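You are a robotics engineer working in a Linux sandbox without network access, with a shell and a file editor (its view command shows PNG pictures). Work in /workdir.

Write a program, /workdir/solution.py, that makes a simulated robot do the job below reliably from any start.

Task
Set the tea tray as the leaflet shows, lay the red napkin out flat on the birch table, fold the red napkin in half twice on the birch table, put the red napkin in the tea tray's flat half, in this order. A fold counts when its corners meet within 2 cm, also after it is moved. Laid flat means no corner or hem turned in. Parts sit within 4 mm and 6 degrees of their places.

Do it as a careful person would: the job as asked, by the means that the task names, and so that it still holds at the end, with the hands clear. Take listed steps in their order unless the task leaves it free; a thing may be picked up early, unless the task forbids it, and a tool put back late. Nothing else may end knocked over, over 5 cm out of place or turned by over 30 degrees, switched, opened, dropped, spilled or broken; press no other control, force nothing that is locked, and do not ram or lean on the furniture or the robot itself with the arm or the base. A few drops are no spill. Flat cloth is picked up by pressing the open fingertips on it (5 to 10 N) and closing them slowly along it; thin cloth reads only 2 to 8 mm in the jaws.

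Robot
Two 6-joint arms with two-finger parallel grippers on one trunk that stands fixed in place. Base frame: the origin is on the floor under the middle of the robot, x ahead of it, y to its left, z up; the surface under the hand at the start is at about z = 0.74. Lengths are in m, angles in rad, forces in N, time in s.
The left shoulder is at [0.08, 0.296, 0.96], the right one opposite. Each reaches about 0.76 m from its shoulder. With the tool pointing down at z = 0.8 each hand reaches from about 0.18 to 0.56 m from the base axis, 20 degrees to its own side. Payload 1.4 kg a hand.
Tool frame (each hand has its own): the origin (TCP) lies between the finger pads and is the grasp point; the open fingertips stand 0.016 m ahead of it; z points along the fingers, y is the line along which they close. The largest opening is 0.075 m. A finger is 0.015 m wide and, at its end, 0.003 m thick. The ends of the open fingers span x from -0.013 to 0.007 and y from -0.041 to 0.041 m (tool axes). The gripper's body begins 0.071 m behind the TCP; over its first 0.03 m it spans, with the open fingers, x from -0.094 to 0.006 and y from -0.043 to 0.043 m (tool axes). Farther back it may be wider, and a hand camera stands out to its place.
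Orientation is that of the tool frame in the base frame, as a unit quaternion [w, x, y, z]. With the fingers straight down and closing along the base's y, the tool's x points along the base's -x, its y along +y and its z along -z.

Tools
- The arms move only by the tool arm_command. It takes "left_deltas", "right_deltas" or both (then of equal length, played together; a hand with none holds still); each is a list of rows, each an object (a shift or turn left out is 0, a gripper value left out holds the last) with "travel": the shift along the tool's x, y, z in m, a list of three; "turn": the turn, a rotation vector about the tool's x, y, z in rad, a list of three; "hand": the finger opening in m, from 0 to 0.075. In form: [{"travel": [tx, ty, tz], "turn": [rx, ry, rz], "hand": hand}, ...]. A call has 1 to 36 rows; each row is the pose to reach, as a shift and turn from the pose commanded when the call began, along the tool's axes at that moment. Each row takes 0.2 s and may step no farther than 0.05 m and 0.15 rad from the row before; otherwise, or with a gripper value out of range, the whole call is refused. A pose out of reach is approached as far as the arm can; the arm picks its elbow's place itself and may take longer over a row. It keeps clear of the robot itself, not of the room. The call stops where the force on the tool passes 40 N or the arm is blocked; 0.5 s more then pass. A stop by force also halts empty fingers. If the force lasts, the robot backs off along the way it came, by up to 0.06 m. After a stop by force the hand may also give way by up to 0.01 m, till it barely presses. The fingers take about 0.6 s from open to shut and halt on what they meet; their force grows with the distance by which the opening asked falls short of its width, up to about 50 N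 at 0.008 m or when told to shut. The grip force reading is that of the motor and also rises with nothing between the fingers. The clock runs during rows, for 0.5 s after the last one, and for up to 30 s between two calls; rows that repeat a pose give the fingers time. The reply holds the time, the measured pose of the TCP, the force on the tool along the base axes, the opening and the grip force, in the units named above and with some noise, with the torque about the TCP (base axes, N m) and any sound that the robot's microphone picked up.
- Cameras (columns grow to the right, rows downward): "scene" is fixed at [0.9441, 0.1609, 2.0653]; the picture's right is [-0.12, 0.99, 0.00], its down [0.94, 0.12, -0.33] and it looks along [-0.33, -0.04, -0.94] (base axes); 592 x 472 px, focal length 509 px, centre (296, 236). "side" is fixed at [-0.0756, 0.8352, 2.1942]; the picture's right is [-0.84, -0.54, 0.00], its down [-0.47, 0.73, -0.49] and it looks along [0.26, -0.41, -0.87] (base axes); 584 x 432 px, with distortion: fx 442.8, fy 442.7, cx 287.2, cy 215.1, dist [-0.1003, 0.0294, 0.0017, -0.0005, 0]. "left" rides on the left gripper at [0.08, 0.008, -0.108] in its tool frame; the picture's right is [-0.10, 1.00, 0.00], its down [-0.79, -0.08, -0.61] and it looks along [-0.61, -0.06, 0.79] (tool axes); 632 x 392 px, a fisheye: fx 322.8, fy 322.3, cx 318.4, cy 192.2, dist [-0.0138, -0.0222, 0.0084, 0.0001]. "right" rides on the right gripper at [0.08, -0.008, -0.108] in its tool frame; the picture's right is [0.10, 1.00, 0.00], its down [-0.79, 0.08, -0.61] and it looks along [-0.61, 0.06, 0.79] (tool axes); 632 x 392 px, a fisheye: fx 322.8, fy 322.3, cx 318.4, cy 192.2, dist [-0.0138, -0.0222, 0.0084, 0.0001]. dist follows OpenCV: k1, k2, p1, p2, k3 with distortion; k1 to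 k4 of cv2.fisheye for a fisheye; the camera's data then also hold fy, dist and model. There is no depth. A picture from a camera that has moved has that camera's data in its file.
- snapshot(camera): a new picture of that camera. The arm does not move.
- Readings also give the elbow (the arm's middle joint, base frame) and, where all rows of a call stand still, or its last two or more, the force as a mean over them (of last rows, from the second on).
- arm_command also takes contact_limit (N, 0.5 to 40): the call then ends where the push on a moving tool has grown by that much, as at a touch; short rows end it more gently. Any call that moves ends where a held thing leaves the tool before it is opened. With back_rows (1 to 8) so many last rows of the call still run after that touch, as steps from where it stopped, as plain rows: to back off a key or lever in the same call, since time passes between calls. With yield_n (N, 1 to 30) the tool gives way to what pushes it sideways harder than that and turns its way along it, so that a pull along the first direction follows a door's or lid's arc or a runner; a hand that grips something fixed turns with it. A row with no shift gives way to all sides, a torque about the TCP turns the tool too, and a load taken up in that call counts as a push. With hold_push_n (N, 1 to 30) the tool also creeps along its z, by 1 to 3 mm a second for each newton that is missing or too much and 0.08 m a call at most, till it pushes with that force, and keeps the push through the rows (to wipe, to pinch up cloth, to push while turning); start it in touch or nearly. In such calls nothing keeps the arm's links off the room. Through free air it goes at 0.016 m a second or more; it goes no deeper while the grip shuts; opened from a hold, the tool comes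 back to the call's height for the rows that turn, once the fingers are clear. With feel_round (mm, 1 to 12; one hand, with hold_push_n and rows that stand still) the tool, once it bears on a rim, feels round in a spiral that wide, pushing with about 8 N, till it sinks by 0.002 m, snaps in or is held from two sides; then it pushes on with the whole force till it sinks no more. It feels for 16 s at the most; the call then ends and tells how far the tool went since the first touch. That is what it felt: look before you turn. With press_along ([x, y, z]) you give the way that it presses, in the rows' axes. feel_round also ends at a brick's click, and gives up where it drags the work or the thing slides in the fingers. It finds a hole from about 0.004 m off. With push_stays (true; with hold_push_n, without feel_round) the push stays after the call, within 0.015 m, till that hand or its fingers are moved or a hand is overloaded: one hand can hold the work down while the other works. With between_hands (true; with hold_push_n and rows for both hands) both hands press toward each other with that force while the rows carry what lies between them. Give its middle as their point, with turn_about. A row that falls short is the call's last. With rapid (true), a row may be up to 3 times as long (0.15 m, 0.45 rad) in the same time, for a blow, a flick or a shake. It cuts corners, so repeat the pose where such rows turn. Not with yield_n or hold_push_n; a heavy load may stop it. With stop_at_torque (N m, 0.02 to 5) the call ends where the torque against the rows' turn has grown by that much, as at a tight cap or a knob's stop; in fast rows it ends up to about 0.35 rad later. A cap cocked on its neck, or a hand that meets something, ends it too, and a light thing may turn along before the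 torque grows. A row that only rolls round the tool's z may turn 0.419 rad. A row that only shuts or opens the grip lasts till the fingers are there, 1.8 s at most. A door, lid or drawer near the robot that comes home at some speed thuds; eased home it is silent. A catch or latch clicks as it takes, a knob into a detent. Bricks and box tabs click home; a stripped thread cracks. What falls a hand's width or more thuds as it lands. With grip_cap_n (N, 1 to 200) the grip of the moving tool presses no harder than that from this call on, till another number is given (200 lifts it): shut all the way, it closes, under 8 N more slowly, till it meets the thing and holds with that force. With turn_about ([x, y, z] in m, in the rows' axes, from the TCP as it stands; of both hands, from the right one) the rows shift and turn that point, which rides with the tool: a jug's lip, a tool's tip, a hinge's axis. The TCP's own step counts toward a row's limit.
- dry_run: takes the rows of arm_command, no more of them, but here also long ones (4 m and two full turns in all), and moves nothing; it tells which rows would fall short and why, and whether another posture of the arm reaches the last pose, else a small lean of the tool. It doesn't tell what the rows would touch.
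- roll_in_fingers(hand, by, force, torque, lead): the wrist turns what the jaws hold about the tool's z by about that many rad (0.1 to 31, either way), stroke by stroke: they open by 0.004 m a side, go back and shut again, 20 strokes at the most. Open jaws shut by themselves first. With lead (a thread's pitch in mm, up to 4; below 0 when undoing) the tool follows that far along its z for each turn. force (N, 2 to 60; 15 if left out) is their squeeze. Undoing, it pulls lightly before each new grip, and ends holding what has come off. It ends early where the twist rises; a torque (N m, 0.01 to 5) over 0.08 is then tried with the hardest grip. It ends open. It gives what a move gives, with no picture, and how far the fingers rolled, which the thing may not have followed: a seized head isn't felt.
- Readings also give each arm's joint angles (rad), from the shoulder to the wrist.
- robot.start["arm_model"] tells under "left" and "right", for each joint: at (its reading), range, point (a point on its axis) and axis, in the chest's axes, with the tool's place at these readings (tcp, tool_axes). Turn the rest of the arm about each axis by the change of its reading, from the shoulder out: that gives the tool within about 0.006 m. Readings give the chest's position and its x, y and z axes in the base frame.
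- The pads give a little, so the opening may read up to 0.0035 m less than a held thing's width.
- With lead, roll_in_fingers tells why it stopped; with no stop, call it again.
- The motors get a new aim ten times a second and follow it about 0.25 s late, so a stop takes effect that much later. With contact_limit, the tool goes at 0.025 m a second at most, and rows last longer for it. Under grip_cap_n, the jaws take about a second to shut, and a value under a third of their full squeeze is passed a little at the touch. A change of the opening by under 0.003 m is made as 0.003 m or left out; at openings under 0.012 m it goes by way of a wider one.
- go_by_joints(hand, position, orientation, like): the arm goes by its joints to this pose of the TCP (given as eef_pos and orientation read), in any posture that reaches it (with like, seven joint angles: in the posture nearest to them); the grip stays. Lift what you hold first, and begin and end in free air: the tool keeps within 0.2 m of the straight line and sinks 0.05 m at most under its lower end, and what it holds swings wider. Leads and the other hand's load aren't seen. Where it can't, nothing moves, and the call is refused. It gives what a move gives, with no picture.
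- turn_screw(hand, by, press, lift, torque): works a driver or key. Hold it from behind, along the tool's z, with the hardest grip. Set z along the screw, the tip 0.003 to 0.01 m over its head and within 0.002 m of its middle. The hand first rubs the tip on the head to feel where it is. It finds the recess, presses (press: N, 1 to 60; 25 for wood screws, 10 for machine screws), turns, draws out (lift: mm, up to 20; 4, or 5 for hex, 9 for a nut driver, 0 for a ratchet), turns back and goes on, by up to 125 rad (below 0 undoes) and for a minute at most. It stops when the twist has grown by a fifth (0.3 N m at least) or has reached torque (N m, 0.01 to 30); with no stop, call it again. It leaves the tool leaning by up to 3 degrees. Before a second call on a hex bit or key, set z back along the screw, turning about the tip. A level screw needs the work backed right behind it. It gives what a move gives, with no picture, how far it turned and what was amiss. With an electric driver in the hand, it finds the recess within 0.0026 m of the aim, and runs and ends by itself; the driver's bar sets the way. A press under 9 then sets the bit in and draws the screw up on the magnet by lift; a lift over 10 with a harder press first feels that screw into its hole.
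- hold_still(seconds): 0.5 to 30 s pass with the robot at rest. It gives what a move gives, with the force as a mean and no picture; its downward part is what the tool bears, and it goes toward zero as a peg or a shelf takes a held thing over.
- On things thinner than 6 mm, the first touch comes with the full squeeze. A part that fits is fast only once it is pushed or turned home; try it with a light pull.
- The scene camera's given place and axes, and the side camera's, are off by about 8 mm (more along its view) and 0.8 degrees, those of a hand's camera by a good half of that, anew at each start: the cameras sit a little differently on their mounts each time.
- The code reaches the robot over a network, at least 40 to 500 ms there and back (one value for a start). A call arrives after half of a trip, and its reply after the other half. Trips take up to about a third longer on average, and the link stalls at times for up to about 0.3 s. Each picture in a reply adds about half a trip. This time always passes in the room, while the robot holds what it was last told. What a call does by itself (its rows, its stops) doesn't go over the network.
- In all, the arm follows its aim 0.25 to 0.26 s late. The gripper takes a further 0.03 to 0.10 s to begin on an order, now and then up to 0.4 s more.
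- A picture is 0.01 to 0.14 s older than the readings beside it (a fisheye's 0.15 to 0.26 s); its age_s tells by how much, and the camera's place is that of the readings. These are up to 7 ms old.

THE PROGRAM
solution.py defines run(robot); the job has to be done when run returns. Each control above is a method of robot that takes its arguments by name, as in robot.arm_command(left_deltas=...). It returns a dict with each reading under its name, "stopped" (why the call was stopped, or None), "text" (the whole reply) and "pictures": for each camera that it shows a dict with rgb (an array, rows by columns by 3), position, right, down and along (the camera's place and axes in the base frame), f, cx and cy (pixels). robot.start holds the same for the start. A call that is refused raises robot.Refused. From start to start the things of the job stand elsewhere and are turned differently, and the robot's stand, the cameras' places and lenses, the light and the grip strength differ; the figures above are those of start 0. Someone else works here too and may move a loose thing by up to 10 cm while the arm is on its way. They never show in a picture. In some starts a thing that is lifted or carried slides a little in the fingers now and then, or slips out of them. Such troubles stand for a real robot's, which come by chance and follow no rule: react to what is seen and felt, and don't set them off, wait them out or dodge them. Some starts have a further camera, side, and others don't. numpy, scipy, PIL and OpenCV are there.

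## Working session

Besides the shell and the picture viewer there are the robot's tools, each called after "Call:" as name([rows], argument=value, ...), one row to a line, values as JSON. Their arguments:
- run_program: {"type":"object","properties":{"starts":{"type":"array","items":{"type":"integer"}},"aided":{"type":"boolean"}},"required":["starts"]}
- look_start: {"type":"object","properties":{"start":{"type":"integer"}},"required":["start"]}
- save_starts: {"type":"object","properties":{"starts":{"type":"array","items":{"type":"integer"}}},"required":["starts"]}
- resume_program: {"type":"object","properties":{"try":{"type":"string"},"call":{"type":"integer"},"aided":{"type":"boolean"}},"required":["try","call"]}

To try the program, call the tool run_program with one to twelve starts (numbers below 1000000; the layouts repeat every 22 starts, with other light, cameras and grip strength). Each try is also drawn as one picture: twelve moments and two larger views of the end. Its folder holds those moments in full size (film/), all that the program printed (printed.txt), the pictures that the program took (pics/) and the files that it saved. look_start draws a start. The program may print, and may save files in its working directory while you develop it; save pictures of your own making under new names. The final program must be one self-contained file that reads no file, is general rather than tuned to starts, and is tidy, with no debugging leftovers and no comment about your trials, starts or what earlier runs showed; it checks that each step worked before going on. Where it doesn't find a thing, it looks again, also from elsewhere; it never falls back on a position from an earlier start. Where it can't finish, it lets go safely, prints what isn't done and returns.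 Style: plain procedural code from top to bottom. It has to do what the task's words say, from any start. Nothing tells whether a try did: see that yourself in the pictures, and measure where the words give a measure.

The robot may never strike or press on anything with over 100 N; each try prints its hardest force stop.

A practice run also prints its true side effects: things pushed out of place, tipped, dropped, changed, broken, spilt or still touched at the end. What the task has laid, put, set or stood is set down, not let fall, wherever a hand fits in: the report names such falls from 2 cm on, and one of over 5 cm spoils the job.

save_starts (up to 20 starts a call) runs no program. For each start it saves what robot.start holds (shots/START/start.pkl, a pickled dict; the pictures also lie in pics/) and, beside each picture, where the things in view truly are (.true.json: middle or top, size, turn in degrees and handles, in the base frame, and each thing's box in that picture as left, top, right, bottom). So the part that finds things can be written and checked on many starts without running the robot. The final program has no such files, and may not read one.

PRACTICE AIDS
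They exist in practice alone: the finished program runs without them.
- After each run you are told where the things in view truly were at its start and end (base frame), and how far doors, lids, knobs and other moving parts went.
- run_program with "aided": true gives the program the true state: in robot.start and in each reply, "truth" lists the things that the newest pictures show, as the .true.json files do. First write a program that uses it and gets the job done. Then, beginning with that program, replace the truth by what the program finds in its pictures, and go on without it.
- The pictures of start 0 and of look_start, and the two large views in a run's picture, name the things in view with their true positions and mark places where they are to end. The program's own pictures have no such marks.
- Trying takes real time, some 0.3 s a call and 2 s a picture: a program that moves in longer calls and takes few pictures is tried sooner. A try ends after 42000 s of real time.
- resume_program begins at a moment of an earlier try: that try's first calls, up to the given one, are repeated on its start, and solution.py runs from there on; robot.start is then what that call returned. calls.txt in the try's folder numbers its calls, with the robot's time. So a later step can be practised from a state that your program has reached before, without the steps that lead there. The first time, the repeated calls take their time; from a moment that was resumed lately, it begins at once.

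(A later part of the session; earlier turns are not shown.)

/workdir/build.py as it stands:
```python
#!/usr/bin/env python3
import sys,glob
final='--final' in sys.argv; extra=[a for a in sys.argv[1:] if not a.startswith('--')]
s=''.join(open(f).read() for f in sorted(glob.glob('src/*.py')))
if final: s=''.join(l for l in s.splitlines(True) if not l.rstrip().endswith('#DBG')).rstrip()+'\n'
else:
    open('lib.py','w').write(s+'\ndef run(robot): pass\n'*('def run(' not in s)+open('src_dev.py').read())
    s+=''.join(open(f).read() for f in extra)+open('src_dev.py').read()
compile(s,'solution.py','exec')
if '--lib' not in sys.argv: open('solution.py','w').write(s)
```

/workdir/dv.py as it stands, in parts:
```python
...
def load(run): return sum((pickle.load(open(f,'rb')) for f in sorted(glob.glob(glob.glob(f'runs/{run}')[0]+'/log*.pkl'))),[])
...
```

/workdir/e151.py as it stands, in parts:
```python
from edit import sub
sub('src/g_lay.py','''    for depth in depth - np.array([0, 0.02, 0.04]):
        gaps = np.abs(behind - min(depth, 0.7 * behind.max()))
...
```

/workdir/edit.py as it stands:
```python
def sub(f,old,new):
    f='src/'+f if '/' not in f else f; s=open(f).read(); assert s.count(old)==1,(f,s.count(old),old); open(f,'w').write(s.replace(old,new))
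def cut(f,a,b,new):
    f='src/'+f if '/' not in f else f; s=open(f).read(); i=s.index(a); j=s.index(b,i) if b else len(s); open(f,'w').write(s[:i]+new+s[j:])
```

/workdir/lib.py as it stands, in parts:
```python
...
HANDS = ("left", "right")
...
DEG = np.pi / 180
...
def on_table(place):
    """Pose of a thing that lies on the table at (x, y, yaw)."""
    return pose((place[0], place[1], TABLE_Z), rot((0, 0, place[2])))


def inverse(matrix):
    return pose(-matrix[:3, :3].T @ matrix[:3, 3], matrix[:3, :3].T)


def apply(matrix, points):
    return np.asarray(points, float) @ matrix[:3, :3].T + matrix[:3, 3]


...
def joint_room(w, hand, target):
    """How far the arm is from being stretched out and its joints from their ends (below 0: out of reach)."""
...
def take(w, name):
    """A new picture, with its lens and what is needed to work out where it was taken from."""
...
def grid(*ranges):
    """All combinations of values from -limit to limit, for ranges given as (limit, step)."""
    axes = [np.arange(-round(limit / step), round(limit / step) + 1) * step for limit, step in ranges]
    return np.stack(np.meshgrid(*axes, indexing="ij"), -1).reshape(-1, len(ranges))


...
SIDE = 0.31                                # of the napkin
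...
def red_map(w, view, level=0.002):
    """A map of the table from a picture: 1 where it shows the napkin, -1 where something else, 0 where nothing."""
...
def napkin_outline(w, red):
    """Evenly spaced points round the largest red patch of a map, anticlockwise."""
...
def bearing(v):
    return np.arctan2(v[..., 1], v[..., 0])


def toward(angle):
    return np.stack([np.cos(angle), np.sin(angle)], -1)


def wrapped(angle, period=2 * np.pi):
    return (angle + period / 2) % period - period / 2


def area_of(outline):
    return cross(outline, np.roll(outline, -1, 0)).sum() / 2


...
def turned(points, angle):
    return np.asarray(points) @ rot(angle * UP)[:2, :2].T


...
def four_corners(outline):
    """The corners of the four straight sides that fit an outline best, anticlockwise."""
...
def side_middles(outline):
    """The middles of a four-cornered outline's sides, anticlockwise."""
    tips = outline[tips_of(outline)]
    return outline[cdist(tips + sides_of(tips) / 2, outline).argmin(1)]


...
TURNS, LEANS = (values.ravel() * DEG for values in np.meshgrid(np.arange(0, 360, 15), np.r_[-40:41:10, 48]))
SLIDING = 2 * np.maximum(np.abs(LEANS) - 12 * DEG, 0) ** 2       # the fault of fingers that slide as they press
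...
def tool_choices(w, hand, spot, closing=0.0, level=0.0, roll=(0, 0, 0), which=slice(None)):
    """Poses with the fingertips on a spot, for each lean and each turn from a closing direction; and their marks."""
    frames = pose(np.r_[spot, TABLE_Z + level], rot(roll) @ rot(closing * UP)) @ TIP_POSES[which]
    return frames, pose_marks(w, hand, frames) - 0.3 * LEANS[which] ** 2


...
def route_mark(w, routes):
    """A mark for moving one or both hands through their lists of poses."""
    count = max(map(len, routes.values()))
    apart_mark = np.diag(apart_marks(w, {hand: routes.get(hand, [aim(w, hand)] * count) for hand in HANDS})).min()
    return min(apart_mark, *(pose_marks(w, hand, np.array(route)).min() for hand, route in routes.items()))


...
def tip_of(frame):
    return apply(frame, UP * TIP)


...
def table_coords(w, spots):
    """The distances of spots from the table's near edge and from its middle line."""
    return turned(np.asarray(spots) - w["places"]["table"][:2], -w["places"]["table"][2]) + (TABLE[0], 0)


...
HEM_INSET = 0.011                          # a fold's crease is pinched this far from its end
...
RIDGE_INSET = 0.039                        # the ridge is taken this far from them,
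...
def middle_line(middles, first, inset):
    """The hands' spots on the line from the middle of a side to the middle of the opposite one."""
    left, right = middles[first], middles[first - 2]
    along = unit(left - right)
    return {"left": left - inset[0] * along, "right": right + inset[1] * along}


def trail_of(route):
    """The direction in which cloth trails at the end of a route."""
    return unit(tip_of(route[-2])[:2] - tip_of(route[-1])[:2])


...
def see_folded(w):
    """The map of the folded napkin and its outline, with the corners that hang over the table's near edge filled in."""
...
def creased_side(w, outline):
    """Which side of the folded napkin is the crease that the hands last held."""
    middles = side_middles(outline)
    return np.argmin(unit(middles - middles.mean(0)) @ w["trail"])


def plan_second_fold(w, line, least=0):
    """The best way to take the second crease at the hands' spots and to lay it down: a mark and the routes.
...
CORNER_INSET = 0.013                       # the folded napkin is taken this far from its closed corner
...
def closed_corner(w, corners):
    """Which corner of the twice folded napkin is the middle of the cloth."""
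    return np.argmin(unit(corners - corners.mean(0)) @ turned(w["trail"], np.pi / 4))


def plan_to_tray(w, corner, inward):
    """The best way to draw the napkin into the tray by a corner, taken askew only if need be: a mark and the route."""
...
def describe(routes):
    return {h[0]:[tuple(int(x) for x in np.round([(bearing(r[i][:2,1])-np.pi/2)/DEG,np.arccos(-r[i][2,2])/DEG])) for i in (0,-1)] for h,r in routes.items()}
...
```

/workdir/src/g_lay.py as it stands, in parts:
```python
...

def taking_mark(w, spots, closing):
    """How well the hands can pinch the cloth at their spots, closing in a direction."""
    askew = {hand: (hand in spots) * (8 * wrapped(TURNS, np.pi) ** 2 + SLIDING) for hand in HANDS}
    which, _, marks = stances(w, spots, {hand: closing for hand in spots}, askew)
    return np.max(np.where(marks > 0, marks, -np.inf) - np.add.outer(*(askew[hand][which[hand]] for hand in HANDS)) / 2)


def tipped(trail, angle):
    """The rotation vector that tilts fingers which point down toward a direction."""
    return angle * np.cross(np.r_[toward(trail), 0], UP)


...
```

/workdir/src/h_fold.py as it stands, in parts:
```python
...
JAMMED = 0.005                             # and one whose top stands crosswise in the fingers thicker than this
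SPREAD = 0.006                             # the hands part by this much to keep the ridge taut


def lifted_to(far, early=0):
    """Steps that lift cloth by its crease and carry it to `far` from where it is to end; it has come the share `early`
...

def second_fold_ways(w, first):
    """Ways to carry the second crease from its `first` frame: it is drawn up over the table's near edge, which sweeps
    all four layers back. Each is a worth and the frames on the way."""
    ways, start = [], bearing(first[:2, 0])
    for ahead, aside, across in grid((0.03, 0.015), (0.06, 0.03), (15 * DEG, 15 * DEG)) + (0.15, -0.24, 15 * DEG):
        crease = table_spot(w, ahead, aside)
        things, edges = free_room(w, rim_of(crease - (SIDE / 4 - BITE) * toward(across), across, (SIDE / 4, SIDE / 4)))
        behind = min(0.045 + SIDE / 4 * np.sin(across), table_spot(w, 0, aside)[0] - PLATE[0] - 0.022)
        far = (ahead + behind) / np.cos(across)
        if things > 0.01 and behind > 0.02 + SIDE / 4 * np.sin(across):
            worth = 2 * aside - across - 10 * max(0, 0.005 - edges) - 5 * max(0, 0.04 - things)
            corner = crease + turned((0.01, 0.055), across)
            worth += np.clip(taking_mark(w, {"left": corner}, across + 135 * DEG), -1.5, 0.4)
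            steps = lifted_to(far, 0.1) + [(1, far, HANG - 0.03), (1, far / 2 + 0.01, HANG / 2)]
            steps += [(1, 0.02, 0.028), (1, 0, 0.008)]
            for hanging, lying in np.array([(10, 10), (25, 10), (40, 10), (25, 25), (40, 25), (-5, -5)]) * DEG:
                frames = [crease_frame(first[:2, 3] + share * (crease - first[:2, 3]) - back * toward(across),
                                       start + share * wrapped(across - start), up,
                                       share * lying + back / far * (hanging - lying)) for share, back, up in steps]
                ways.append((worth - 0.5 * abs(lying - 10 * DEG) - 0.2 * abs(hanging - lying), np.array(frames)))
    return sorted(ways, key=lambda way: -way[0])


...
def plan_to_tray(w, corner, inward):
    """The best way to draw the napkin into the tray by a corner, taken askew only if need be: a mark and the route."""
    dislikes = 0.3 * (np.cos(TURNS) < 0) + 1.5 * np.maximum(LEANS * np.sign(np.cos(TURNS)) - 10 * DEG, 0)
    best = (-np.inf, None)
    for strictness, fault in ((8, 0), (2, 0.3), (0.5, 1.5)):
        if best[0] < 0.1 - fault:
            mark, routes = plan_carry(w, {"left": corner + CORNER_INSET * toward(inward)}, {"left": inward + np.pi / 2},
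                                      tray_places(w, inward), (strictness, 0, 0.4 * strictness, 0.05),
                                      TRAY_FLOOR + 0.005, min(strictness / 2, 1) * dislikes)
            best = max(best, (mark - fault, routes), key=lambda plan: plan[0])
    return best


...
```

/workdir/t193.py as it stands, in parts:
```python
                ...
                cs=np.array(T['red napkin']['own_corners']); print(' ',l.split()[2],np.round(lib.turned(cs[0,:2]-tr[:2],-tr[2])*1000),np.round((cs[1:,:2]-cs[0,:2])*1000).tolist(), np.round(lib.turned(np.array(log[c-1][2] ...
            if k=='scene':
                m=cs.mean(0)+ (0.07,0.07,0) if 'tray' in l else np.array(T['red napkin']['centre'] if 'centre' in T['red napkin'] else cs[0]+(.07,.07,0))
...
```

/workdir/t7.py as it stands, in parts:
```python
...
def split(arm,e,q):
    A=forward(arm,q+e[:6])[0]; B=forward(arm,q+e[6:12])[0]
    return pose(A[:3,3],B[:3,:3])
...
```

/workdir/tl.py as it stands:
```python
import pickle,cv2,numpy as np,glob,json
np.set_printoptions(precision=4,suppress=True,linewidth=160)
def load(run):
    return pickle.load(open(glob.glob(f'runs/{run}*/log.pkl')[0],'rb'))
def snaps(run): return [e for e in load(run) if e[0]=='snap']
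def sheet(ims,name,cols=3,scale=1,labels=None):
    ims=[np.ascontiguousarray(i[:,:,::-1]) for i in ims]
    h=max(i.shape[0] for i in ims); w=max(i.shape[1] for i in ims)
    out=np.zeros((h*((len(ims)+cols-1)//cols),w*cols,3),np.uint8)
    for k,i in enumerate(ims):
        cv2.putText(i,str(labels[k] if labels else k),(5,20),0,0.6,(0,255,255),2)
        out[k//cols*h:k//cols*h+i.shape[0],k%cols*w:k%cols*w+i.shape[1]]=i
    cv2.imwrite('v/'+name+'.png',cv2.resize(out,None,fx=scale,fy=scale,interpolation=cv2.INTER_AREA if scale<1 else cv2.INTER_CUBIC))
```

```bash
cd /workdir; sed -i "s/^            if k=='scene':/            if 'laid' in l or 'taken' in l:\n                w['reading']=log[c-1][2]; f=lib.hand_pose(w,'left'); print('     tip',np.round(lib.apply(lib.inverse(lib.on_table(tr)),lib.tip_of(f))*1000),np.round(f[:3,2],2),np.round(f[:3,1],2))\n            if k=='scene':/" t193.py; python3 t193.py 149_start536,149_start529,149_start534,149_start530
```

```text
149_start536 tray [ 0.5664  0.2225 -0.0134] [0.104  0.1798] 0.0266
  fold2 [-236. -439.] [[-1.0, -3.0], [-4.0, -4.0], [-4.0, -4.0]] [-563. -230.]
  taken [-237. -436.] [[0.0, -1.0], [-3.0, -2.0], [-3.0, -3.0]] [-107. -284.]
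     tip [-114. -301.    1.] [-0.15 -0.31 -0.94] [-0.9   0.44 -0.01]
  hang [-162. -273.] [[0.0, 0.0], [-3.0, -1.0], [-4.0, -2.0]] [ -79. -135.]
  laid [ -76. -127.] [[-1.0, 5.0], [-3.0, 4.0], [-3.0, 1.0]] [63.  5.]
     tip [71. -0. 17.] [ 0.47  0.42 -0.78] [-0.84  0.49 -0.24]
  tray [ -76. -127.] [[-1.0, 4.0], [-3.0, 3.0], [-3.0, 1.0]] [-563. -230.]
149_start529 tray [0.5974 0.3278 0.0041] [0.104  0.1798] 0.0266
  fold2 [-242. -516.] [[1.0, 2.0], [-5.0, 1.0], [-4.0, 1.0]] [-599. -325.]
  taken [-236. -500.] [[4.0, 3.0], [-3.0, 3.0], [-4.0, 2.0]] [ -97. -380.]
     tip [-104. -381.    3.] [-0.09 -0.34 -0.93] [-0.96  0.26 -0.  ]
  hang [-148. -267.] [[2.0, 3.0], [-5.0, 3.0], [-4.0, 2.0]] [ -65. -145.]
  laid [ -47. -133.] [[5.0, 1.0], [-4.0, 4.0], [-5.0, 3.0]] [82. -4.]
     tip [77. -2. 16.] [ 0.4   0.22 -0.89] [-0.91  0.19 -0.36]
  tray [ -50. -137.] [[5.0, 1.0], [-4.0, 3.0], [-5.0, 3.0]] [-599. -325.]
149_start534 tray [ 0.6131  0.3268 -0.0174] [0.104  0.1798] 0.0266
  fold2 [-223. -483.] [[0.0, 3.0], [2.0, 0.0], [5.0, 1.0]] [-607. -337.]
  taken [-217. -472.] [[-5.0, 1.0], [-4.0, -5.0], [-1.0, -4.0]] [-102. -321.]
     tip [-111. -325.    3.] [-0.06 -0.16 -0.99] [-0.93  0.38 -0.  ]
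  hang [-128. -286.] [[-6.0, 0.0], [-3.0, -6.0], [0.0, -5.0]] [ -73. -140.]
  laid [ -48. -144.] [[-6.0, -1.0], [-6.0, -7.0], [-3.0, -8.0]] [72.  5.]
     tip [77.  0. 18.] [ 0.51  0.19 -0.84] [-0.8   0.45 -0.39]
  tray [ -48. -147.] [[-7.0, 0.0], [-6.0, -5.0], [-3.0, -6.0]] [-607. -337.]
149_start530 tray [0.5086 0.3453 0.0387] [0.104  0.1798] 0.0266
  fold2 [-256. -499.] [[-4.0, 11.0], [-8.0, 7.0], [-2.0, 2.0]] [-522. -325.]
  taken [-251. -496.] [[-4.0, 13.0], [-9.0, 9.0], [-2.0, 3.0]] [-134. -335.]
     tip [-122. -330.    3.] [ 0.1   0.14 -0.99] [-0.81  0.59 -0.  ]
  hang [-133. -303.] [[-7.0, 10.0], [-11.0, 5.0], [-3.0, 2.0]] [ -84. -145.]
  laid [ -69. -162.] [[1.0, 13.0], [-5.0, 10.0], [-1.0, 3.0]] [62. -6.]
     tip [72. -0. 14.] [ 0.58  0.14 -0.8 ] [-0.68  0.62 -0.39]
  tray [ -69. -162.] [[1.0, 13.0], [-6.0, 10.0], [-1.0, 3.0]] [-522. -325.]
```

View /workdir/v/a.png

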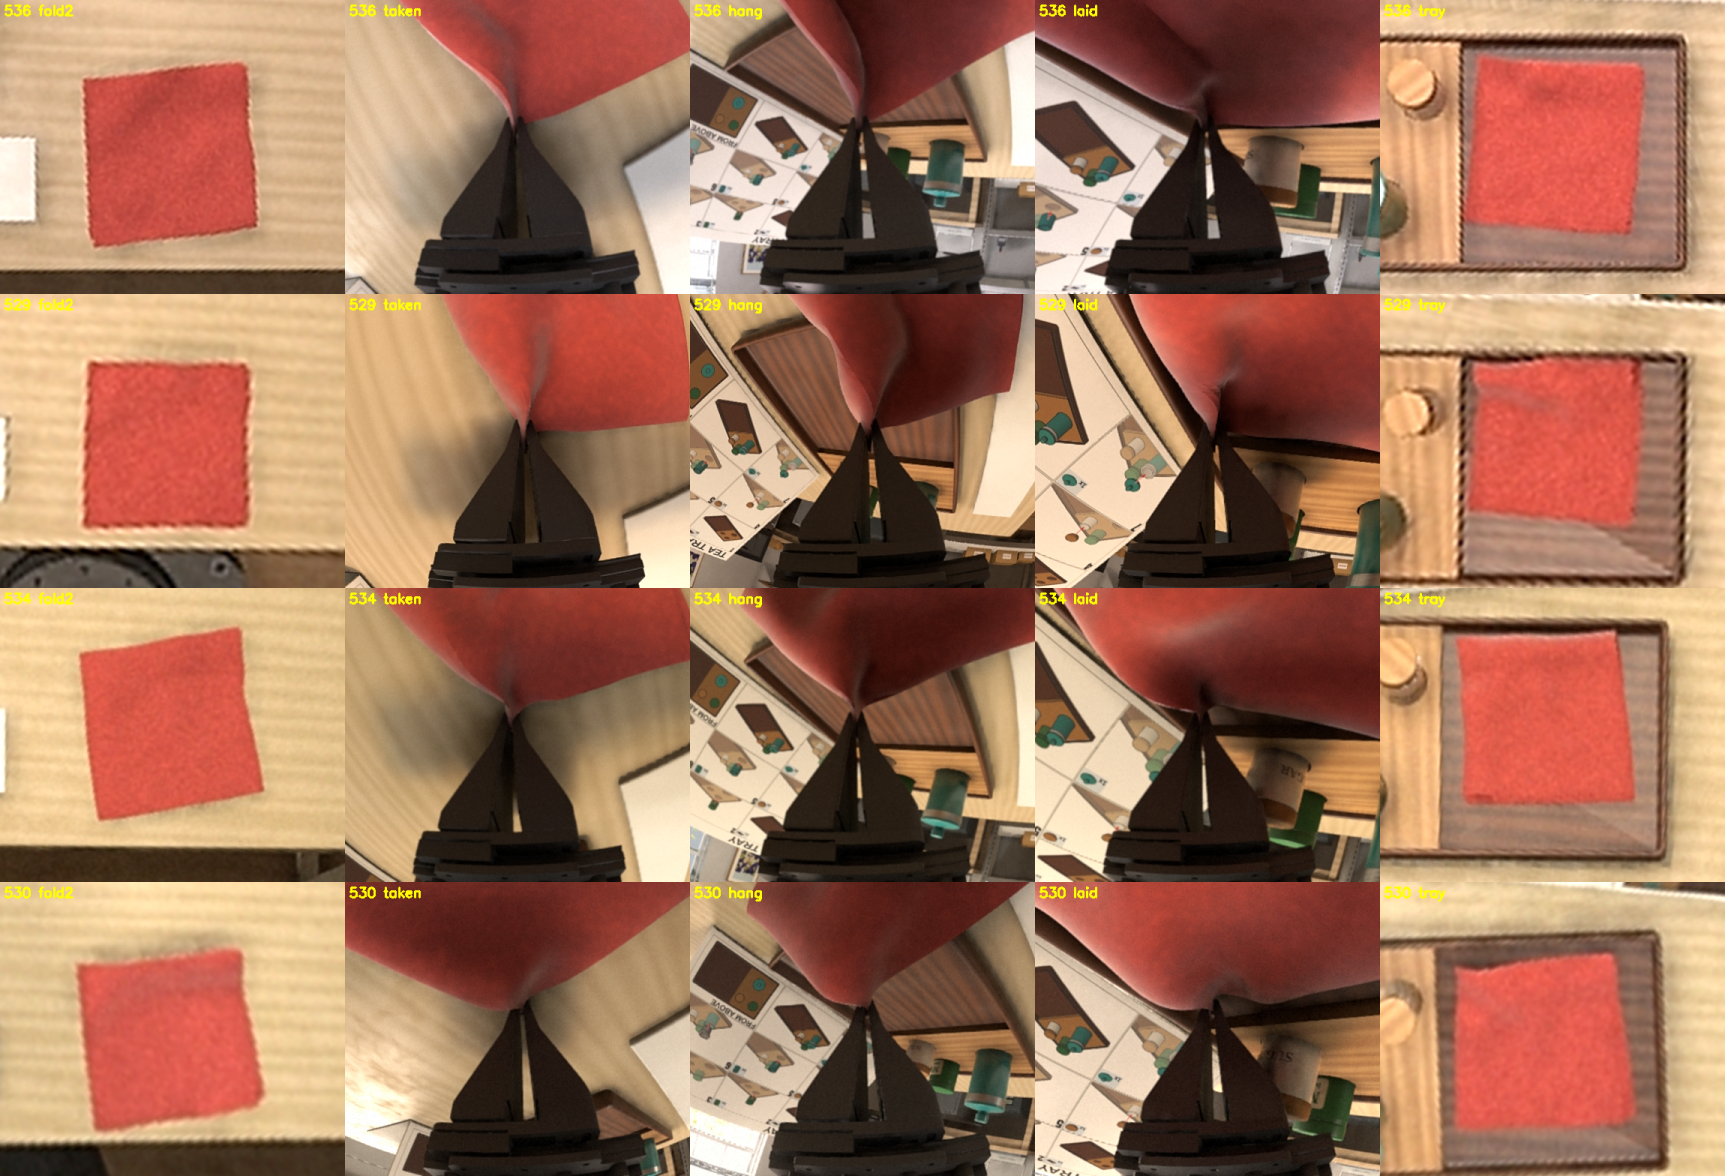

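```bash
cd /workdir; cat > t198.py <<'E'
import glob,pickle,numpy as np,lib,sys,os
from lib import *
def state(run):
    cache='/tmp/f2_%s.pkl'%run
    if os.path.exists(cache): return pickle.load(open(cache,'rb'))
    d='runs/'+run; log=[]
    for f in sorted(glob.glob(d+'/log0*.pkl')): log+=pickle.load(open(f,'rb'))
    f=sorted(glob.glob(d+'/w_fold2*.pkl'))[-1]; w=pickle.load(open(f,'rb')); c=int(f.split('_')[-1][:-4])
    class R:
        def snapshot(s,camera): return log[c][2]
    w['robot']=R(); w['fixed']=w['fixed'][:1]; park=lib.park; lib.park=lambda *a,**k:None
    red=red_map(w,take(w,'scene')); o=napkin_outline(w,red); del w['robot']; w['reading']={k:v for k,v in w['reading'].items() if k!='pictures'}
    pickle.dump((w,o),open(cache,'wb')); return w,o
if __name__=='__main__':
  for run in sys.argv[1].split(','):
    w,o=state(run); cs=four_corners(o); k=closed_corner(w,cs); inward=bearing(cs[k-2]-cs[k])
    print(run,cs[k],inward/DEG,'dist',np.linalg.norm(cs[k]+CORNER_INSET*toward(inward)-w['arms']['left']['base'][:2]))
    fr,m=tool_choices(w,'left',cs[k]+CORNER_INSET*toward(inward),inward+np.pi/2)
    jr=joint_room(w,'left',fr)/.12; az=np.round(wrapped(bearing(fr[:,:2,1])-np.pi/2)/DEG)
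    np.set_printoptions(precision=2,linewidth=200)
    for t in range(24):
        if abs(wrapped(t*15*DEG,np.pi))<50*DEG: print(t*15,az[t],m.reshape(10,24)[:,t],'|',jr.reshape(10,24)[1:8,t])
    mk,r=plan_to_tray(w,cs[k],inward); print(mk,describe(r))
  print(w['arms']['left']['range'])
E
python3 t198.py 149_start517,149_start532,149_start529
```

```text
149_start517 [ 0.5154 -0.0196] -135.8176605649229 dist 0.554127271043204
0 44.0 [-7.21 -5.8  -4.6  -3.59 -2.89 -2.35 -1.89 -1.66 -1.66 -1.86] | [-5.72 -4.56 -3.58 -2.89 -2.34 -1.85 -1.58]
15 59.0 [-3.55 -2.85 -2.38 -2.14 -2.11 -2.25 -2.62 -3.24 -4.13 -5.07] | [-2.77 -2.34 -2.13 -2.11 -2.24 -2.58 -3.16]
30 74.0 [ 0.12  0.2  -0.02 -0.72 -1.35 -2.15 -3.33 -4.77 -6.47 -8.01] | [ 0.28  0.01 -0.71 -1.35 -2.14 -3.3  -4.69]
45 89.0 [ -0.32  -0.01  -0.1   -0.32  -0.65  -2.06  -3.97  -6.12  -8.47 -10.45] | [ 0.07 -0.06 -0.31 -0.65 -2.05 -3.93 -6.03]
135 179.0 [ -3.44  -3.16  -3.1   -3.2   -3.39  -3.71  -4.62  -7.48 -10.47 -12.88] | [-3.08 -3.06 -3.2  -3.39 -3.7  -4.59 -7.4 ]
150 -166.0 [ -0.72  -0.58  -0.62  -0.82  -1.09  -2.03  -4.15  -6.51  -9.05 -11.17] | [-0.49 -0.59 -0.82 -1.09 -2.02 -4.12 -6.43]
165 -151.0 [ 0.12  0.92  0.6  -0.06 -1.1  -2.12 -3.55 -5.25 -7.19 -8.9 ] | [ 1.13  0.64 -0.05 -1.1  -2.11 -3.52 -5.17]
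180 -136.0 [-2.32 -1.86 -1.64 -1.65 -1.84 -2.21 -2.86 -3.76 -4.94 -6.11] | [-1.78 -1.61 -1.64 -1.84 -2.2  -2.82 -3.68]
195 -121.0 [-5.99 -4.82 -3.86 -3.1  -2.62 -2.31 -2.12 -2.18 -2.48 -2.93] | [-4.73 -3.82 -3.09 -2.62 -2.3  -2.09 -2.09]
210 -106.0 [-9.49 -7.68 -6.02 -4.53 -3.38 -2.4  -1.41 -0.63  0.1  -1.4 ] | [-7.59 -5.98 -4.52 -3.38 -2.39 -1.38 -0.55]
225 -91.0 [-12.57 -10.24  -7.97  -5.82  -4.08  -2.49  -0.78   0.84   0.43  -1.4 ] | [-10.15  -7.94  -5.81  -4.08  -2.48  -0.75   0.92]
315 -1.0 [-15.74 -12.92 -10.04  -7.2   -4.82  -2.6    0.04   0.92   0.85   0.6 ] | [-12.83 -10.01  -7.19  -4.82  -2.59   0.07   2.2 ]
330 14.0 [-13.49 -11.01  -8.56  -6.21  -4.29  -2.53  -0.61   0.92   0.85   0.6 ] | [-10.92  -8.53  -6.2   -4.29  -2.52  -0.57   1.28]
345 29.0 [-10.59  -8.59  -6.71  -4.98  -3.63  -2.44  -1.2    0.01   0.77   0.6 ] | [-8.5  -6.67 -4.97 -3.63 -2.43 -1.17  0.1 ]
-0.9510817292218814 {'l': [(-151, 20), (-110, 29)]}
149_start532 [ 0.52 -0.01] -137.97410951476368 dist 0.5516702167982663
0 42.0 [-7.22 -5.7  -4.37 -3.23 -2.4  -1.75 -1.15 -0.77 -0.63 -0.7 ] | [-5.62 -4.33 -3.22 -2.4  -1.74 -1.11 -0.69]
15 57.0 [-3.63 -2.79 -2.18 -1.79 -1.64 -1.65 -1.87 -2.34 -3.07 -3.88] | [-2.71 -2.14 -1.78 -1.64 -1.64 -1.83 -2.26]
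30 72.0 [-0.02  0.1  -0.02 -0.37 -0.88 -1.55 -2.59 -3.87 -5.43 -6.86] | [ 0.18  0.02 -0.36 -0.88 -1.55 -2.55 -3.79]
45 87.0 [ 0.12  0.74  0.61  0.36 -0.17 -1.47 -3.23 -5.25 -7.48 -9.38] | [ 0.82  0.65  0.36 -0.17 -1.46 -3.2  -5.17]
135 177.0 [ -4.12  -3.85  -3.78  -3.88  -4.06  -4.36  -4.83  -6.97 -10.   -12.43] | [-3.77 -3.74 -3.87 -4.06 -4.35 -4.79 -6.89]
150 -168.0 [ -1.44  -1.27  -1.3   -1.49  -1.74  -2.12  -3.62  -6.06  -8.68 -10.84] | [-1.19 -1.26 -1.48 -1.74 -2.11 -3.58 -5.98]
165 -153.0 [ 0.12  0.92  0.96  0.56 -0.37 -1.49 -3.04 -4.86 -6.91 -8.69] | [ 1.43  1.19  0.57 -0.37 -1.48 -3.01 -4.77]
180 -138.0 [-1.1  -0.76 -0.66 -0.79 -1.1  -1.58 -2.37 -3.42 -4.74 -6.01] | [-0.68 -0.62 -0.78 -1.1  -1.57 -2.33 -3.34]
195 -123.0 [-4.73 -3.67 -2.84 -2.22 -1.86 -1.67 -1.64 -1.85 -2.32 -2.92] | [-3.59 -2.8  -2.21 -1.86 -1.66 -1.61 -1.77]
210 -108.0 [-8.24 -6.54 -5.   -3.65 -2.62 -1.77 -0.93 -0.31  0.1  -1.4 ] | [-6.45 -4.97 -3.64 -2.62 -1.76 -0.89 -0.22]
225 -93.0 [-11.38  -9.14  -6.99  -4.96  -3.33  -1.86  -0.29   0.92   0.43  -1.36] | [-9.06 -6.95 -4.95 -3.33 -1.85 -0.25  1.16]
315 -3.0 [-15.37 -12.51  -9.58  -6.68  -4.25  -1.98   0.51   0.92   0.85   0.6 ] | [-12.42  -9.55  -6.68  -4.25  -1.98   0.55   2.83]
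330 12.0 [-13.26 -10.72  -8.2   -5.76  -3.76  -1.92   0.08   0.92   0.85   0.6 ] | [-10.64  -8.16  -5.75  -3.76  -1.91   0.12   1.94]
345 27.0 [-10.5   -8.4   -6.42  -4.58  -3.13  -1.84  -0.48   0.67   0.85   0.6 ] | [-8.32 -6.38 -4.57 -3.13 -1.83 -0.44  0.75]
-0.6513709481957568 {'l': [(-153, 20), (-118, 31)]}
149_start529 [ 0.51 -0.04] -135.40050415653286 dist 0.5574536131906959
0 45.0 [-5.87 -4.6  -3.55 -2.71 -2.16 -1.77 -1.51 -1.47 -1.7  -2.08] | [-4.52 -3.52 -2.7  -2.16 -1.76 -1.47 -1.39]
15 60.0 [-2.25 -1.69 -1.37 -1.28 -1.39 -1.67 -2.23 -3.03 -4.11 -5.19] | [-1.61 -1.33 -1.27 -1.39 -1.66 -2.19 -2.95]
30 75.0 [ 0.12  0.92  0.88  0.3  -0.65 -1.58 -2.91 -4.5  -6.34 -7.98] | [ 1.31  0.92  0.31 -0.65 -1.57 -2.88 -4.42]
45 90.0 [ -0.99  -0.86  -0.92  -1.12  -1.38  -1.76  -3.52  -5.77  -8.22 -10.28] | [-0.78 -0.88 -1.11 -1.38 -1.75 -3.48 -5.69]
135 180.0 [ -2.47  -2.24  -2.22  -2.36  -2.58  -2.93  -3.95  -6.68  -9.55 -11.89] | [-2.16 -2.18 -2.35 -2.58 -2.92 -3.91 -6.6 ]
150 -165.0 [  0.12   0.36   0.25   0.01  -0.28  -1.5   -3.45  -5.65  -8.05 -10.08] | [ 0.44  0.29  0.02 -0.28 -1.49 -3.42 -5.57]
165 -150.0 [ 0.12  0.92  0.66  0.17 -0.73 -1.59 -2.84 -4.35 -6.12 -7.72] | [ 1.01  0.69  0.18 -0.73 -1.58 -2.8  -4.27]
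180 -135.0 [-2.68 -2.03 -1.62 -1.44 -1.48 -1.68 -2.14 -2.85 -3.84 -4.86] | [-1.95 -1.59 -1.43 -1.48 -1.67 -2.1  -2.77]
195 -120.0 [-6.27 -4.93 -3.8  -2.88 -2.24 -1.77 -1.41 -1.28 -1.4  -1.7 ] | [-4.85 -3.76 -2.87 -2.24 -1.77 -1.38 -1.2 ]
210 -105.0 [-9.63 -7.69 -5.89 -4.25 -2.98 -1.87 -0.73  0.39  0.85  0.6 ] | [-7.61 -5.86 -4.24 -2.98 -1.86 -0.69  0.48]
225 -90.0 [-12.54 -10.12  -7.75  -5.48  -3.64  -1.95   0.1    0.92   0.85   0.6 ] | [-10.04  -7.72  -5.48  -3.64  -1.94   0.13   1.67]
315 -0.0 [-14.63 -11.88  -9.11  -6.38  -4.12  -2.02   0.47   0.92   0.85   0.6 ] | [-11.8   -9.07  -6.38  -4.12  -2.01   0.5    2.49]
330 15.0 [-12.26  -9.88  -7.56  -5.36  -3.57  -1.95   0.03   0.92   0.85   0.6 ] | [-9.79 -7.52 -5.35 -3.57 -1.94  0.07  1.52]
345 30.0 [-9.28 -7.4  -5.67 -4.1  -2.9  -1.86 -0.82  0.23  0.79  0.6 ] | [-7.32 -5.63 -4.09 -2.9  -1.85 -0.78  0.31]
-0.3293065674101587 {'l': [(75, 20), (77, 27)]}
[[-2.58  3.02]
 [-1.54  2.06]
 [ 0.03  3.05]
 [-1.54  1.54]
 [ 0.03  3.11]
 [-2.06  2.06]]
```

```bash
cd /workdir; cat > t199.py <<'E'
import glob,pickle,numpy as np,lib,sys,os
from lib import *
from multiprocessing import Pool
def states(run):
    cache='/tmp/f12_%s.pkl'%run
    if os.path.exists(cache): return pickle.load(open(cache,'rb'))
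    d='runs/'+run; log=[]; out=[]
    for f in sorted(glob.glob(d+'/log0*.pkl')): log+=pickle.load(open(f,'rb'))
    for tag in ('fold1','fold2'):
        f=sorted(glob.glob(d+'/w_%s*.pkl'%tag))[-1]; w=pickle.load(open(f,'rb')); c=int(f.split('_')[-1][:-4])
        class R:
            def snapshot(s,camera): return log[c][2]
        w['robot']=R(); red=red_map(w,take(w,'scene')); o=napkin_outline(w,red); lib.see_napkin=lambda w:(red,o); o=lib.see_folded(w)[1]
        del w['robot']; w['reading']={k:v for k,v in w['reading'].items() if k!='pictures'}; out.append((w,o))
    pickle.dump(out,open(cache,'wb')); return out
def one(run):
    (w,o),(w2,o2)=states(run); s=run+' L%d '%(int(run[-3:])%22)
    line=middle_line(side_middles(o),creased_side(w,o),(HEM_INSET,RIDGE_INSET)); mk,r=plan_second_fold(w,line)
    l,rr=(tip_of(r[h][-1])[:2] for h in HANDS); across=bearing(trail_of(r['left']))+np.pi
    cs=four_corners(o2); k=closed_corner(w2,cs); inward=bearing(cs[k-2]-cs[k]); spot=cs[k]+CORNER_INSET*toward(inward)
    s+='F2 %.2f left %s across %.0f %s| spot %s inward %.0f off %s near hem %.3f'%(mk,np.round(table_coords(w,l),3),wrapped(across)/DEG,describe(r),np.round(table_coords(w,spot),3),inward/DEG,np.round(turned(spot-l,-across)*1000),table_coords(w,o2)[:,0].min())
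    mk,r=plan_to_tray(w2,cs[k],inward); return s+' tray %.2f %s %s'%(mk,describe(r),np.round(apply(inverse(on_table(w2['places']['tray'])),tip_of(r['left'][-1]))*1000))
if __name__=='__main__':
    for s in Pool(6).map(one,[d[5:] for d in sorted(glob.glob('runs/149_*'))]): print(s)
E
time python3 t199.py
```

```text
149_start517 L11 F2 0.34 left [ 0.15  -0.133] across 0 {'l': [(-56, 40), (-90, 41)], 'r': [(-236, 40), (90, 24)]}| spot [ 0.171 -0.135] inward -136 off [21. -2.] near hem 0.025 tray -0.95 {'l': [(-151, 20), (-110, 29)]} [71. -1. 11.]
149_start519 L13 F2 0.47 left [ 0.151 -0.164] across 0 {'l': [(-57, 40), (-90, 41)], 'r': [(-237, 40), (90, 24)]}| spot [ 0.166 -0.165] inward -129 off [15. -1.] near hem 0.020 tray 0.11 {'l': [(51, 10), (45, 42)]} [74. -2. 14.]
149_start523 L17 F2 0.23 left [ 0.181 -0.164] across 0 {'l': [(-60, 40), (-90, 41)], 'r': [(-240, 40), (90, 24)]}| spot [ 0.188 -0.167] inward -127 off [ 7. -4.] near hem 0.042 tray 0.31 {'l': [(53, 10), (43, 37)]} [74. -1. 13.]
149_start524 L18 F2 0.13 left [ 0.151 -0.164] across 0 {'l': [(-62, 35), (-90, 36)], 'r': [(-242, 40), (90, 24)]}| spot [ 0.165 -0.165] inward -129 off [14. -2.] near hem 0.019 tray 0.31 {'l': [(51, 10), (45, 37)]} [74. -1. 13.]
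149_start528 L0 F2 0.38 left [ 0.15  -0.163] across 0 {'l': [(-61, 40), (-90, 41)], 'r': [(-241, 40), (90, 24)]}| spot [ 0.159 -0.166] inward -129 off [ 8. -2.] near hem 0.016 tray 0.26 {'l': [(51, 10), (49, 37)]} [74. -1. 13.]
149_start529 L1 F2 0.40 left [ 0.151 -0.163] across 0 {'l': [(-56, 44), (-90, 45)], 'r': [(-236, 35), (90, 20)]}| spot [ 0.167 -0.167] inward -135 off [16. -4.] near hem 0.020 tray -0.33 {'l': [(75, 20), (77, 27)]} [72.  0. 12.]
149_start530 L2 F2 0.38 left [ 0.152 -0.163] across 0 {'l': [(-71, 40), (-90, 41)], 'r': [(-251, 40), (90, 24)]}| spot [ 0.156 -0.169] inward -126 off [ 4. -5.] near hem 0.013 tray 0.31 {'l': [(54, 10), (47, 37)]} [74. -1. 13.]
149_start531 L3 F2 0.38 left [ 0.15  -0.164] across 0 {'l': [(-59, 40), (-90, 41)], 'r': [(-239, 40), (90, 24)]}| spot [ 0.157 -0.166] inward -132 off [ 7. -2.] near hem 0.015 tray 0.31 {'l': [(48, 10), (44, 37)]} [74. -1. 13.]
149_start532 L4 F2 0.54 left [ 0.151 -0.134] across 0 {'l': [(-58, 40), (-90, 41)], 'r': [(-238, 40), (90, 24)]}| spot [ 0.171 -0.139] inward -138 off [20. -4.] near hem 0.021 tray -0.65 {'l': [(-153, 20), (-118, 31)]} [73. -1. 11.]
149_start533 L5 F2 0.37 left [ 0.15  -0.164] across 0 {'l': [(-58, 40), (-90, 41)], 'r': [(-238, 40), (90, 24)]}| spot [ 0.171 -0.163] inward -138 off [21.  1.] near hem 0.019 tray -0.82 {'l': [(-153, 20), (-120, 26)]} [73. -1. 11.]
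149_start534 L6 F2 0.48 left [ 0.15  -0.163] across 0 {'l': [(-60, 40), (-90, 41)], 'r': [(-240, 40), (90, 24)]}| spot [ 0.17 -0.16] inward -127 off [20.  3.] near hem 0.025 tray 0.03 {'l': [(68, 10), (60, 32)]} [73. -0. 13.]
149_start536 L8 F2 0.46 left [ 0.15  -0.133] across 0 {'l': [(-74, 40), (-90, 41)], 'r': [(-254, 40), (90, 24)]}| spot [ 0.17  -0.136] inward -131 off [20. -2.] near hem 0.022 tray -0.21 {'l': [(64, 20), (60, 38)]} [73. -1. 14.]
real	0m6.072s
user	0m9.373s
sys	0m1.810s
```

```bash
cd /workdir; grep -n "taking_mark" src/*.py; cat > e152.py <<'E'
from edit import sub,cut
cut('src/g_lay.py','def taking_mark','def tipped','')
sub('src/h_fold.py','''SPREAD = 0.006                             # the hands part by this much to keep the ridge taut
''','''SPREAD = 0.006                             # the hands part by this much to keep the ridge taut
# The fault of grips on the folded napkin's corner that would pucker its top layer.
PUCKERING = 1.2 * (np.cos(TURNS) < 0) + 2.5 * np.maximum(LEANS * np.sign(np.cos(TURNS)) - 10 * DEG, 0)
''')
sub('src/h_fold.py','''def second_fold_ways(w, first):''','''def corner_mark(w, spot, closing):
    """How well the left hand can take the folded napkin's corner at a spot, closing in a direction."""
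    marks = tool_choices(w, "left", spot, closing)[1]
    faults = 2.5 * wrapped(TURNS, np.pi) ** 2 + SLIDING + PUCKERING
    return np.max(np.where(marks > 0, np.minimum(marks, 0.4) - faults, -1.5))


def second_fold_ways(w, first):''')
sub('src/h_fold.py','''grid((0.03, 0.015), (0.06, 0.03), (15 * DEG, 15 * DEG)) + (0.15, -0.24, 15 * DEG):''','''grid((0.03, 0.015), (0.06, 0.015), (15 * DEG, 15 * DEG)) + (0.15, -0.225, 15 * DEG):''')
sub('src/h_fold.py','''if things > 0.01 and behind''','''if things > 0.005 and behind''')
sub('src/h_fold.py','''            corner = crease + turned((0.01, 0.055), across)
            worth += np.clip(taking_mark(w, {"left": corner}, across + 135 * DEG), -1.5, 0.4)
''','''            worth += corner_mark(w, crease + turned((0.02, 0.045), across), across + 135 * DEG)
''')
sub('src/h_fold.py','''worth = 2 * aside - across - 10 * max(0, 0.005 - edges)''','''worth = 2 * aside - 2.5 * across - 20 * max(0, 0.002 - edges)''')
sub('src/h_fold.py','''    dislikes = 0.3 * (np.cos(TURNS) < 0) + 1.5 * np.maximum(LEANS * np.sign(np.cos(TURNS)) - 10 * DEG, 0)
''','')
sub('src/h_fold.py','min(strictness / 2, 1) * dislikes','min(strictness / 2, 1) * PUCKERING')
E
python3 e152.py; ./build.py --lib
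cat > t200.py <<'E'
from t199 import *
import time,importlib
old=importlib.import_module('final_v2')
def one(run):
  try:
    d='runs/'+run
    (w,o),(w2,o2)=states(run); s='L%02d '%(int(run[-3:])%22)+run[:3]+run[-4:]
    if area_of(o)<.45*SIDE**2: return ''
    line=middle_line(side_middles(o),creased_side(w,o),(HEM_INSET,RIDGE_INSET))
    for m in (old,lib):
        t=time.process_time(); mk,r=m.plan_second_fold(w,line); t=time.process_time()-t
        if not r: s+=' NONE'; continue
        l,rr=(tip_of(r[h][-1])[:2] for h in HANDS); across=wrapped(bearing(trail_of(r['left']))+np.pi)
        s+=' || %.0fs rm %.2f %s %.0f l%s r%s'%(t,route_mark(w,{h:x[1:] for h,x in r.items()}),np.round(table_coords(w,l)*1000),across/DEG,describe(r)['l'][1][1],describe(r)['r'][1][1])
        if m is lib:
          for dx,da in ((0,0),(.004,-3),(0,6)):
            inward=across+(da-135)*DEG; spot=l+turned((.02+dx,-.003),across)
            mk,r=m.plan_to_tray(w2,spot-CORNER_INSET*toward(inward),inward); s+=' %.1f%s'%(mk,r and describe(r)['l'][:1+(da==0)])
    return s.replace(', ',',')
  except Exception as e: return ''
if __name__=='__main__':
    for s in sorted(Pool(6).map(one,[d[5:] for d in sorted(glob.glob('runs/14[589]_*')+glob.glob('runs/144_start447')) if glob.glob(d+'/w_fold2*')])): s and print(s)
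E
time python3 t200.py
```

```text
src/g_lay.py:41:def taking_mark(w, spots, closing):
src/h_fold.py:86:            worth += np.clip(taking_mark(w, {"left": corner}, across + 135 * DEG), -1.5, 0.4)
L00 145t462 || 1s rm 0.34 [ 180. -164.] 0 l41 r24 || 1s rm 0.32 [ 165. -149.] 0 l41 r24 0.3[(45,10),(48,37)] 0.3[(42,10)] 0.3[(51,10)]
L00 149t528 || 0s rm 0.73 [ 150. -163.] 0 l41 r24 || 0s rm 0.72 [ 165. -148.] 0 l41 r24 0.3[(45,10),(49,37)] 0.3[(42,10)] 0.3[(51,10)]
L01 145t463 || 0s rm 0.71 [ 151. -163.] 0 l45 r20 || 1s rm 0.79 [ 151. -118.] 0 l41 r24 -0.2[(30,20),(30,40)] -0.2[(27,20)] -0.2[(66,10)]
L01 148t507 || 1s rm 0.44 [ 151. -164.] 0 l49 r16 || 1s rm 0.44 [ 151. -149.] 0 l49 r16 -0.3[(75,20),(77,27)] -0.5[(72,30)] -0.4[(81,30)]
L01 149t529 || 0s rm 0.72 [ 151. -163.] 0 l45 r20 || 1s rm 0.80 [ 151. -118.] 0 l41 r24 -0.2[(30,20),(30,37)] -0.2[(27,20)] -0.2[(66,10)]
L02 145t464 || 2s rm 0.00 [ 151. -163.] 0 l45 r16 || 2s rm 0.00 [ 181. -148.] 0 l45 r16 0.3[(45,10),(47,37)] 0.3[(42,10)] 0.3[(51,10)]
L02 149t530 || 0s rm 0.78 [ 152. -163.] 0 l41 r24 || 1s rm 0.78 [ 182. -148.] 0 l41 r24 0.3[(45,10),(47,37)] 0.3[(42,10)] 0.3[(51,10)]
L03 145t465 || 0s rm 0.80 [ 150. -163.] 0 l41 r24 || 0s rm 0.80 [ 150. -148.] 0 l41 r24 0.3[(45,10),(44,37)] 0.3[(42,10)] 0.3[(51,10)]
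L03 149t531 || 0s rm 0.71 [ 150. -164.] 0 l41 r24 || 0s rm 0.71 [ 165. -149.] 0 l41 r24 0.3[(45,10),(44,37)] 0.3[(42,10)] 0.3[(51,10)]
L04 145t466 || 1s rm 0.69 [ 136. -163.] 0 l45 r20 || 1s rm 0.69 [ 136. -118.] 0 l45 r20 -0.4[(75,10),(61,40)] -0.4[(72,20)] -0.4[(81,0)]
L04 149t532 || 0s rm 0.69 [ 151. -134.] 0 l41 r24 || 1s rm 0.69 [ 136. -119.] 0 l41 r24 -0.4[(75,10),(61,40)] -0.4[(72,20)] -0.4[(81,0)]
L05 145t467 || 0s rm 0.72 [ 150. -164.] 0 l41 r24 || 1s rm 0.72 [ 135. -119.] 0 l41 r24 -0.3[(30,20),(14,39)] -0.3[(27,20)] -0.1[(66,20)]
L05 149t533 || 0s rm 0.72 [ 150. -164.] 0 l41 r24 || 1s rm 0.64 [ 135. -119.] 0 l45 r20 -0.2[(45,20),(44,42)] -0.2[(42,20)] 0.0[(66,10)]
L06 145t468 || 2s rm 0.18 [ 151. -192.] 0 l49 r12 || 2s rm 0.18 [ 136. -147.] 0 l49 r12 0.3[(45,10),(44,37)] 0.3[(42,10)] 0.3[(51,10)]
L06 149t534 || 0s rm 0.79 [ 150. -163.] 0 l41 r24 || 1s rm 0.79 [ 165. -148.] 0 l41 r24 -0.3[(30,20),(13,39)] -0.4[(27,20)] -0.3[(81,10)]
L07 144t447 || 1s rm 0.02 [ 109. -164.] 15 l49 r12 || 1s rm 0.13 [ 121. -163.] 0 l49 r12 -2.9[(-165,30),(-124,31)] -infNone -infNone
L07 145t469 || 0s rm 0.63 [ 109. -136.] 15 l41 r24 || 1s rm 0.63 [ 121. -120.] 0 l41 r24 -1.9[(0,30),(23,42)] -1.9[(-3,30)] -1.0[(81,30)]
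L08 145t470 || 2s rm 0.27 [ 135. -164.] 0 l45 r19 || 2s rm 0.27 [ 135. -119.] 0 l45 r19 0.0[(60,10),(60,32)] -0.2[(57,10)] 0.0[(66,0)]
L08 148t514 || 1s rm 0.24 [ 136. -163.] 0 l49 r16 || 1s rm 0.24 [ 136. -118.] 0 l49 r16 0.0[(60,0),(61,32)] -0.1[(57,10)] 0.0[(66,0)]
L08 149t536 || 0s rm 0.77 [ 150. -133.] 0 l41 r24 || 1s rm 0.77 [ 135. -118.] 0 l41 r24 0.0[(60,0),(61,32)] -0.0[(57,10)] 0.0[(66,0)]
L09 145t471 || 1s rm 0.17 [ 152. -163.] 0 l41 r20 || 2s rm 0.17 [ 152. -148.] 0 l41 r20 0.3[(45,10),(45,37)] 0.3[(42,10)] 0.3[(51,10)]
L10 145t472 || 1s rm 0.17 [ 151. -164.] 0 l41 r20 || 2s rm 0.17 [ 151. -149.] 0 l41 r20 0.3[(45,10),(45,37)] 0.3[(42,10)] 0.3[(51,10)]
L10 148t516 || 1s rm 0.24 [ 151. -164.] 0 l36 r24 || 2s rm 0.24 [ 166. -149.] 0 l36 r24 0.3[(45,10),(45,37)] 0.3[(42,10)] 0.3[(51,10)]
L11 145t473 || 0s rm 0.66 [ 165. -134.] 0 l41 r24 || 1s rm 0.72 [ 150. -134.] 0 l41 r24 -0.9[(75,30),(53,40)] -1.5[(12,30)] -0.4[(81,20)]
L11 148t495 || 0s rm 0.68 [ 165. -135.] 0 l41 r24 || 1s rm 0.68 [ 150. -135.] 0 l41 r24 -0.8[(75,30),(53,40)] -1.4[(12,30)] -0.4[(81,20)]
L11 149t517 || 0s rm 0.82 [ 150. -133.] 0 l41 r24 || 1s rm 0.82 [ 150. -133.] 0 l41 r24 -0.9[(75,30),(53,40)] -1.5[(12,30)] -0.4[(81,20)]
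L13 148t497 || 1s rm 0.66 [ 151. -193.] 0 l45 r20 || 1s rm 0.42 [ 151. -148.] 0 l45 r20 0.2[(45,10),(45,37)] 0.1[(42,10)] 0.2[(51,10)]
L13 149t519 || 0s rm 0.69 [ 151. -164.] 0 l41 r24 || 1s rm 0.69 [ 151. -149.] 0 l41 r24 0.2[(45,10),(45,37)] 0.1[(42,10)] 0.2[(51,10)]
L17 148t501 || 1s rm 0.23 [ 151. -191.] 0 l49 r12 || 2s rm 0.23 [ 151. -176.] 0 l49 r12 0.3[(45,10),(43,37)] 0.3[(42,10)] 0.3[(51,10)]
L17 149t523 || 1s rm 0.35 [ 181. -164.] 0 l41 r24 || 1s rm 0.34 [ 166. -149.] 0 l41 r24 0.3[(45,10),(43,37)] 0.3[(42,10)] 0.3[(51,10)]
L18 149t524 || 1s rm 0.24 [ 151. -164.] 0 l36 r24 || 1s rm 0.24 [ 181. -149.] 0 l36 r24 0.3[(45,10),(45,37)] 0.3[(42,10)] 0.3[(51,10)]
L19 148t503 || 0s rm 0.85 [ 180. -132.] 0 l41 r24 || 1s rm 0.84 [ 150. -147.] 0 l41 r24 0.2[(45,10),(45,37)] 0.2[(42,10)] 0.2[(51,10)]
L21 148t505 || 0s rm 0.76 [ 150. -164.] 0 l41 r24 || 1s rm 0.76 [ 150. -149.] 0 l41 r24 0.2[(45,10),(45,37)] 0.2[(42,10)] 0.2[(51,10)]
real	0m36.155s
user	1m8.095s
sys	0m1.849s
```

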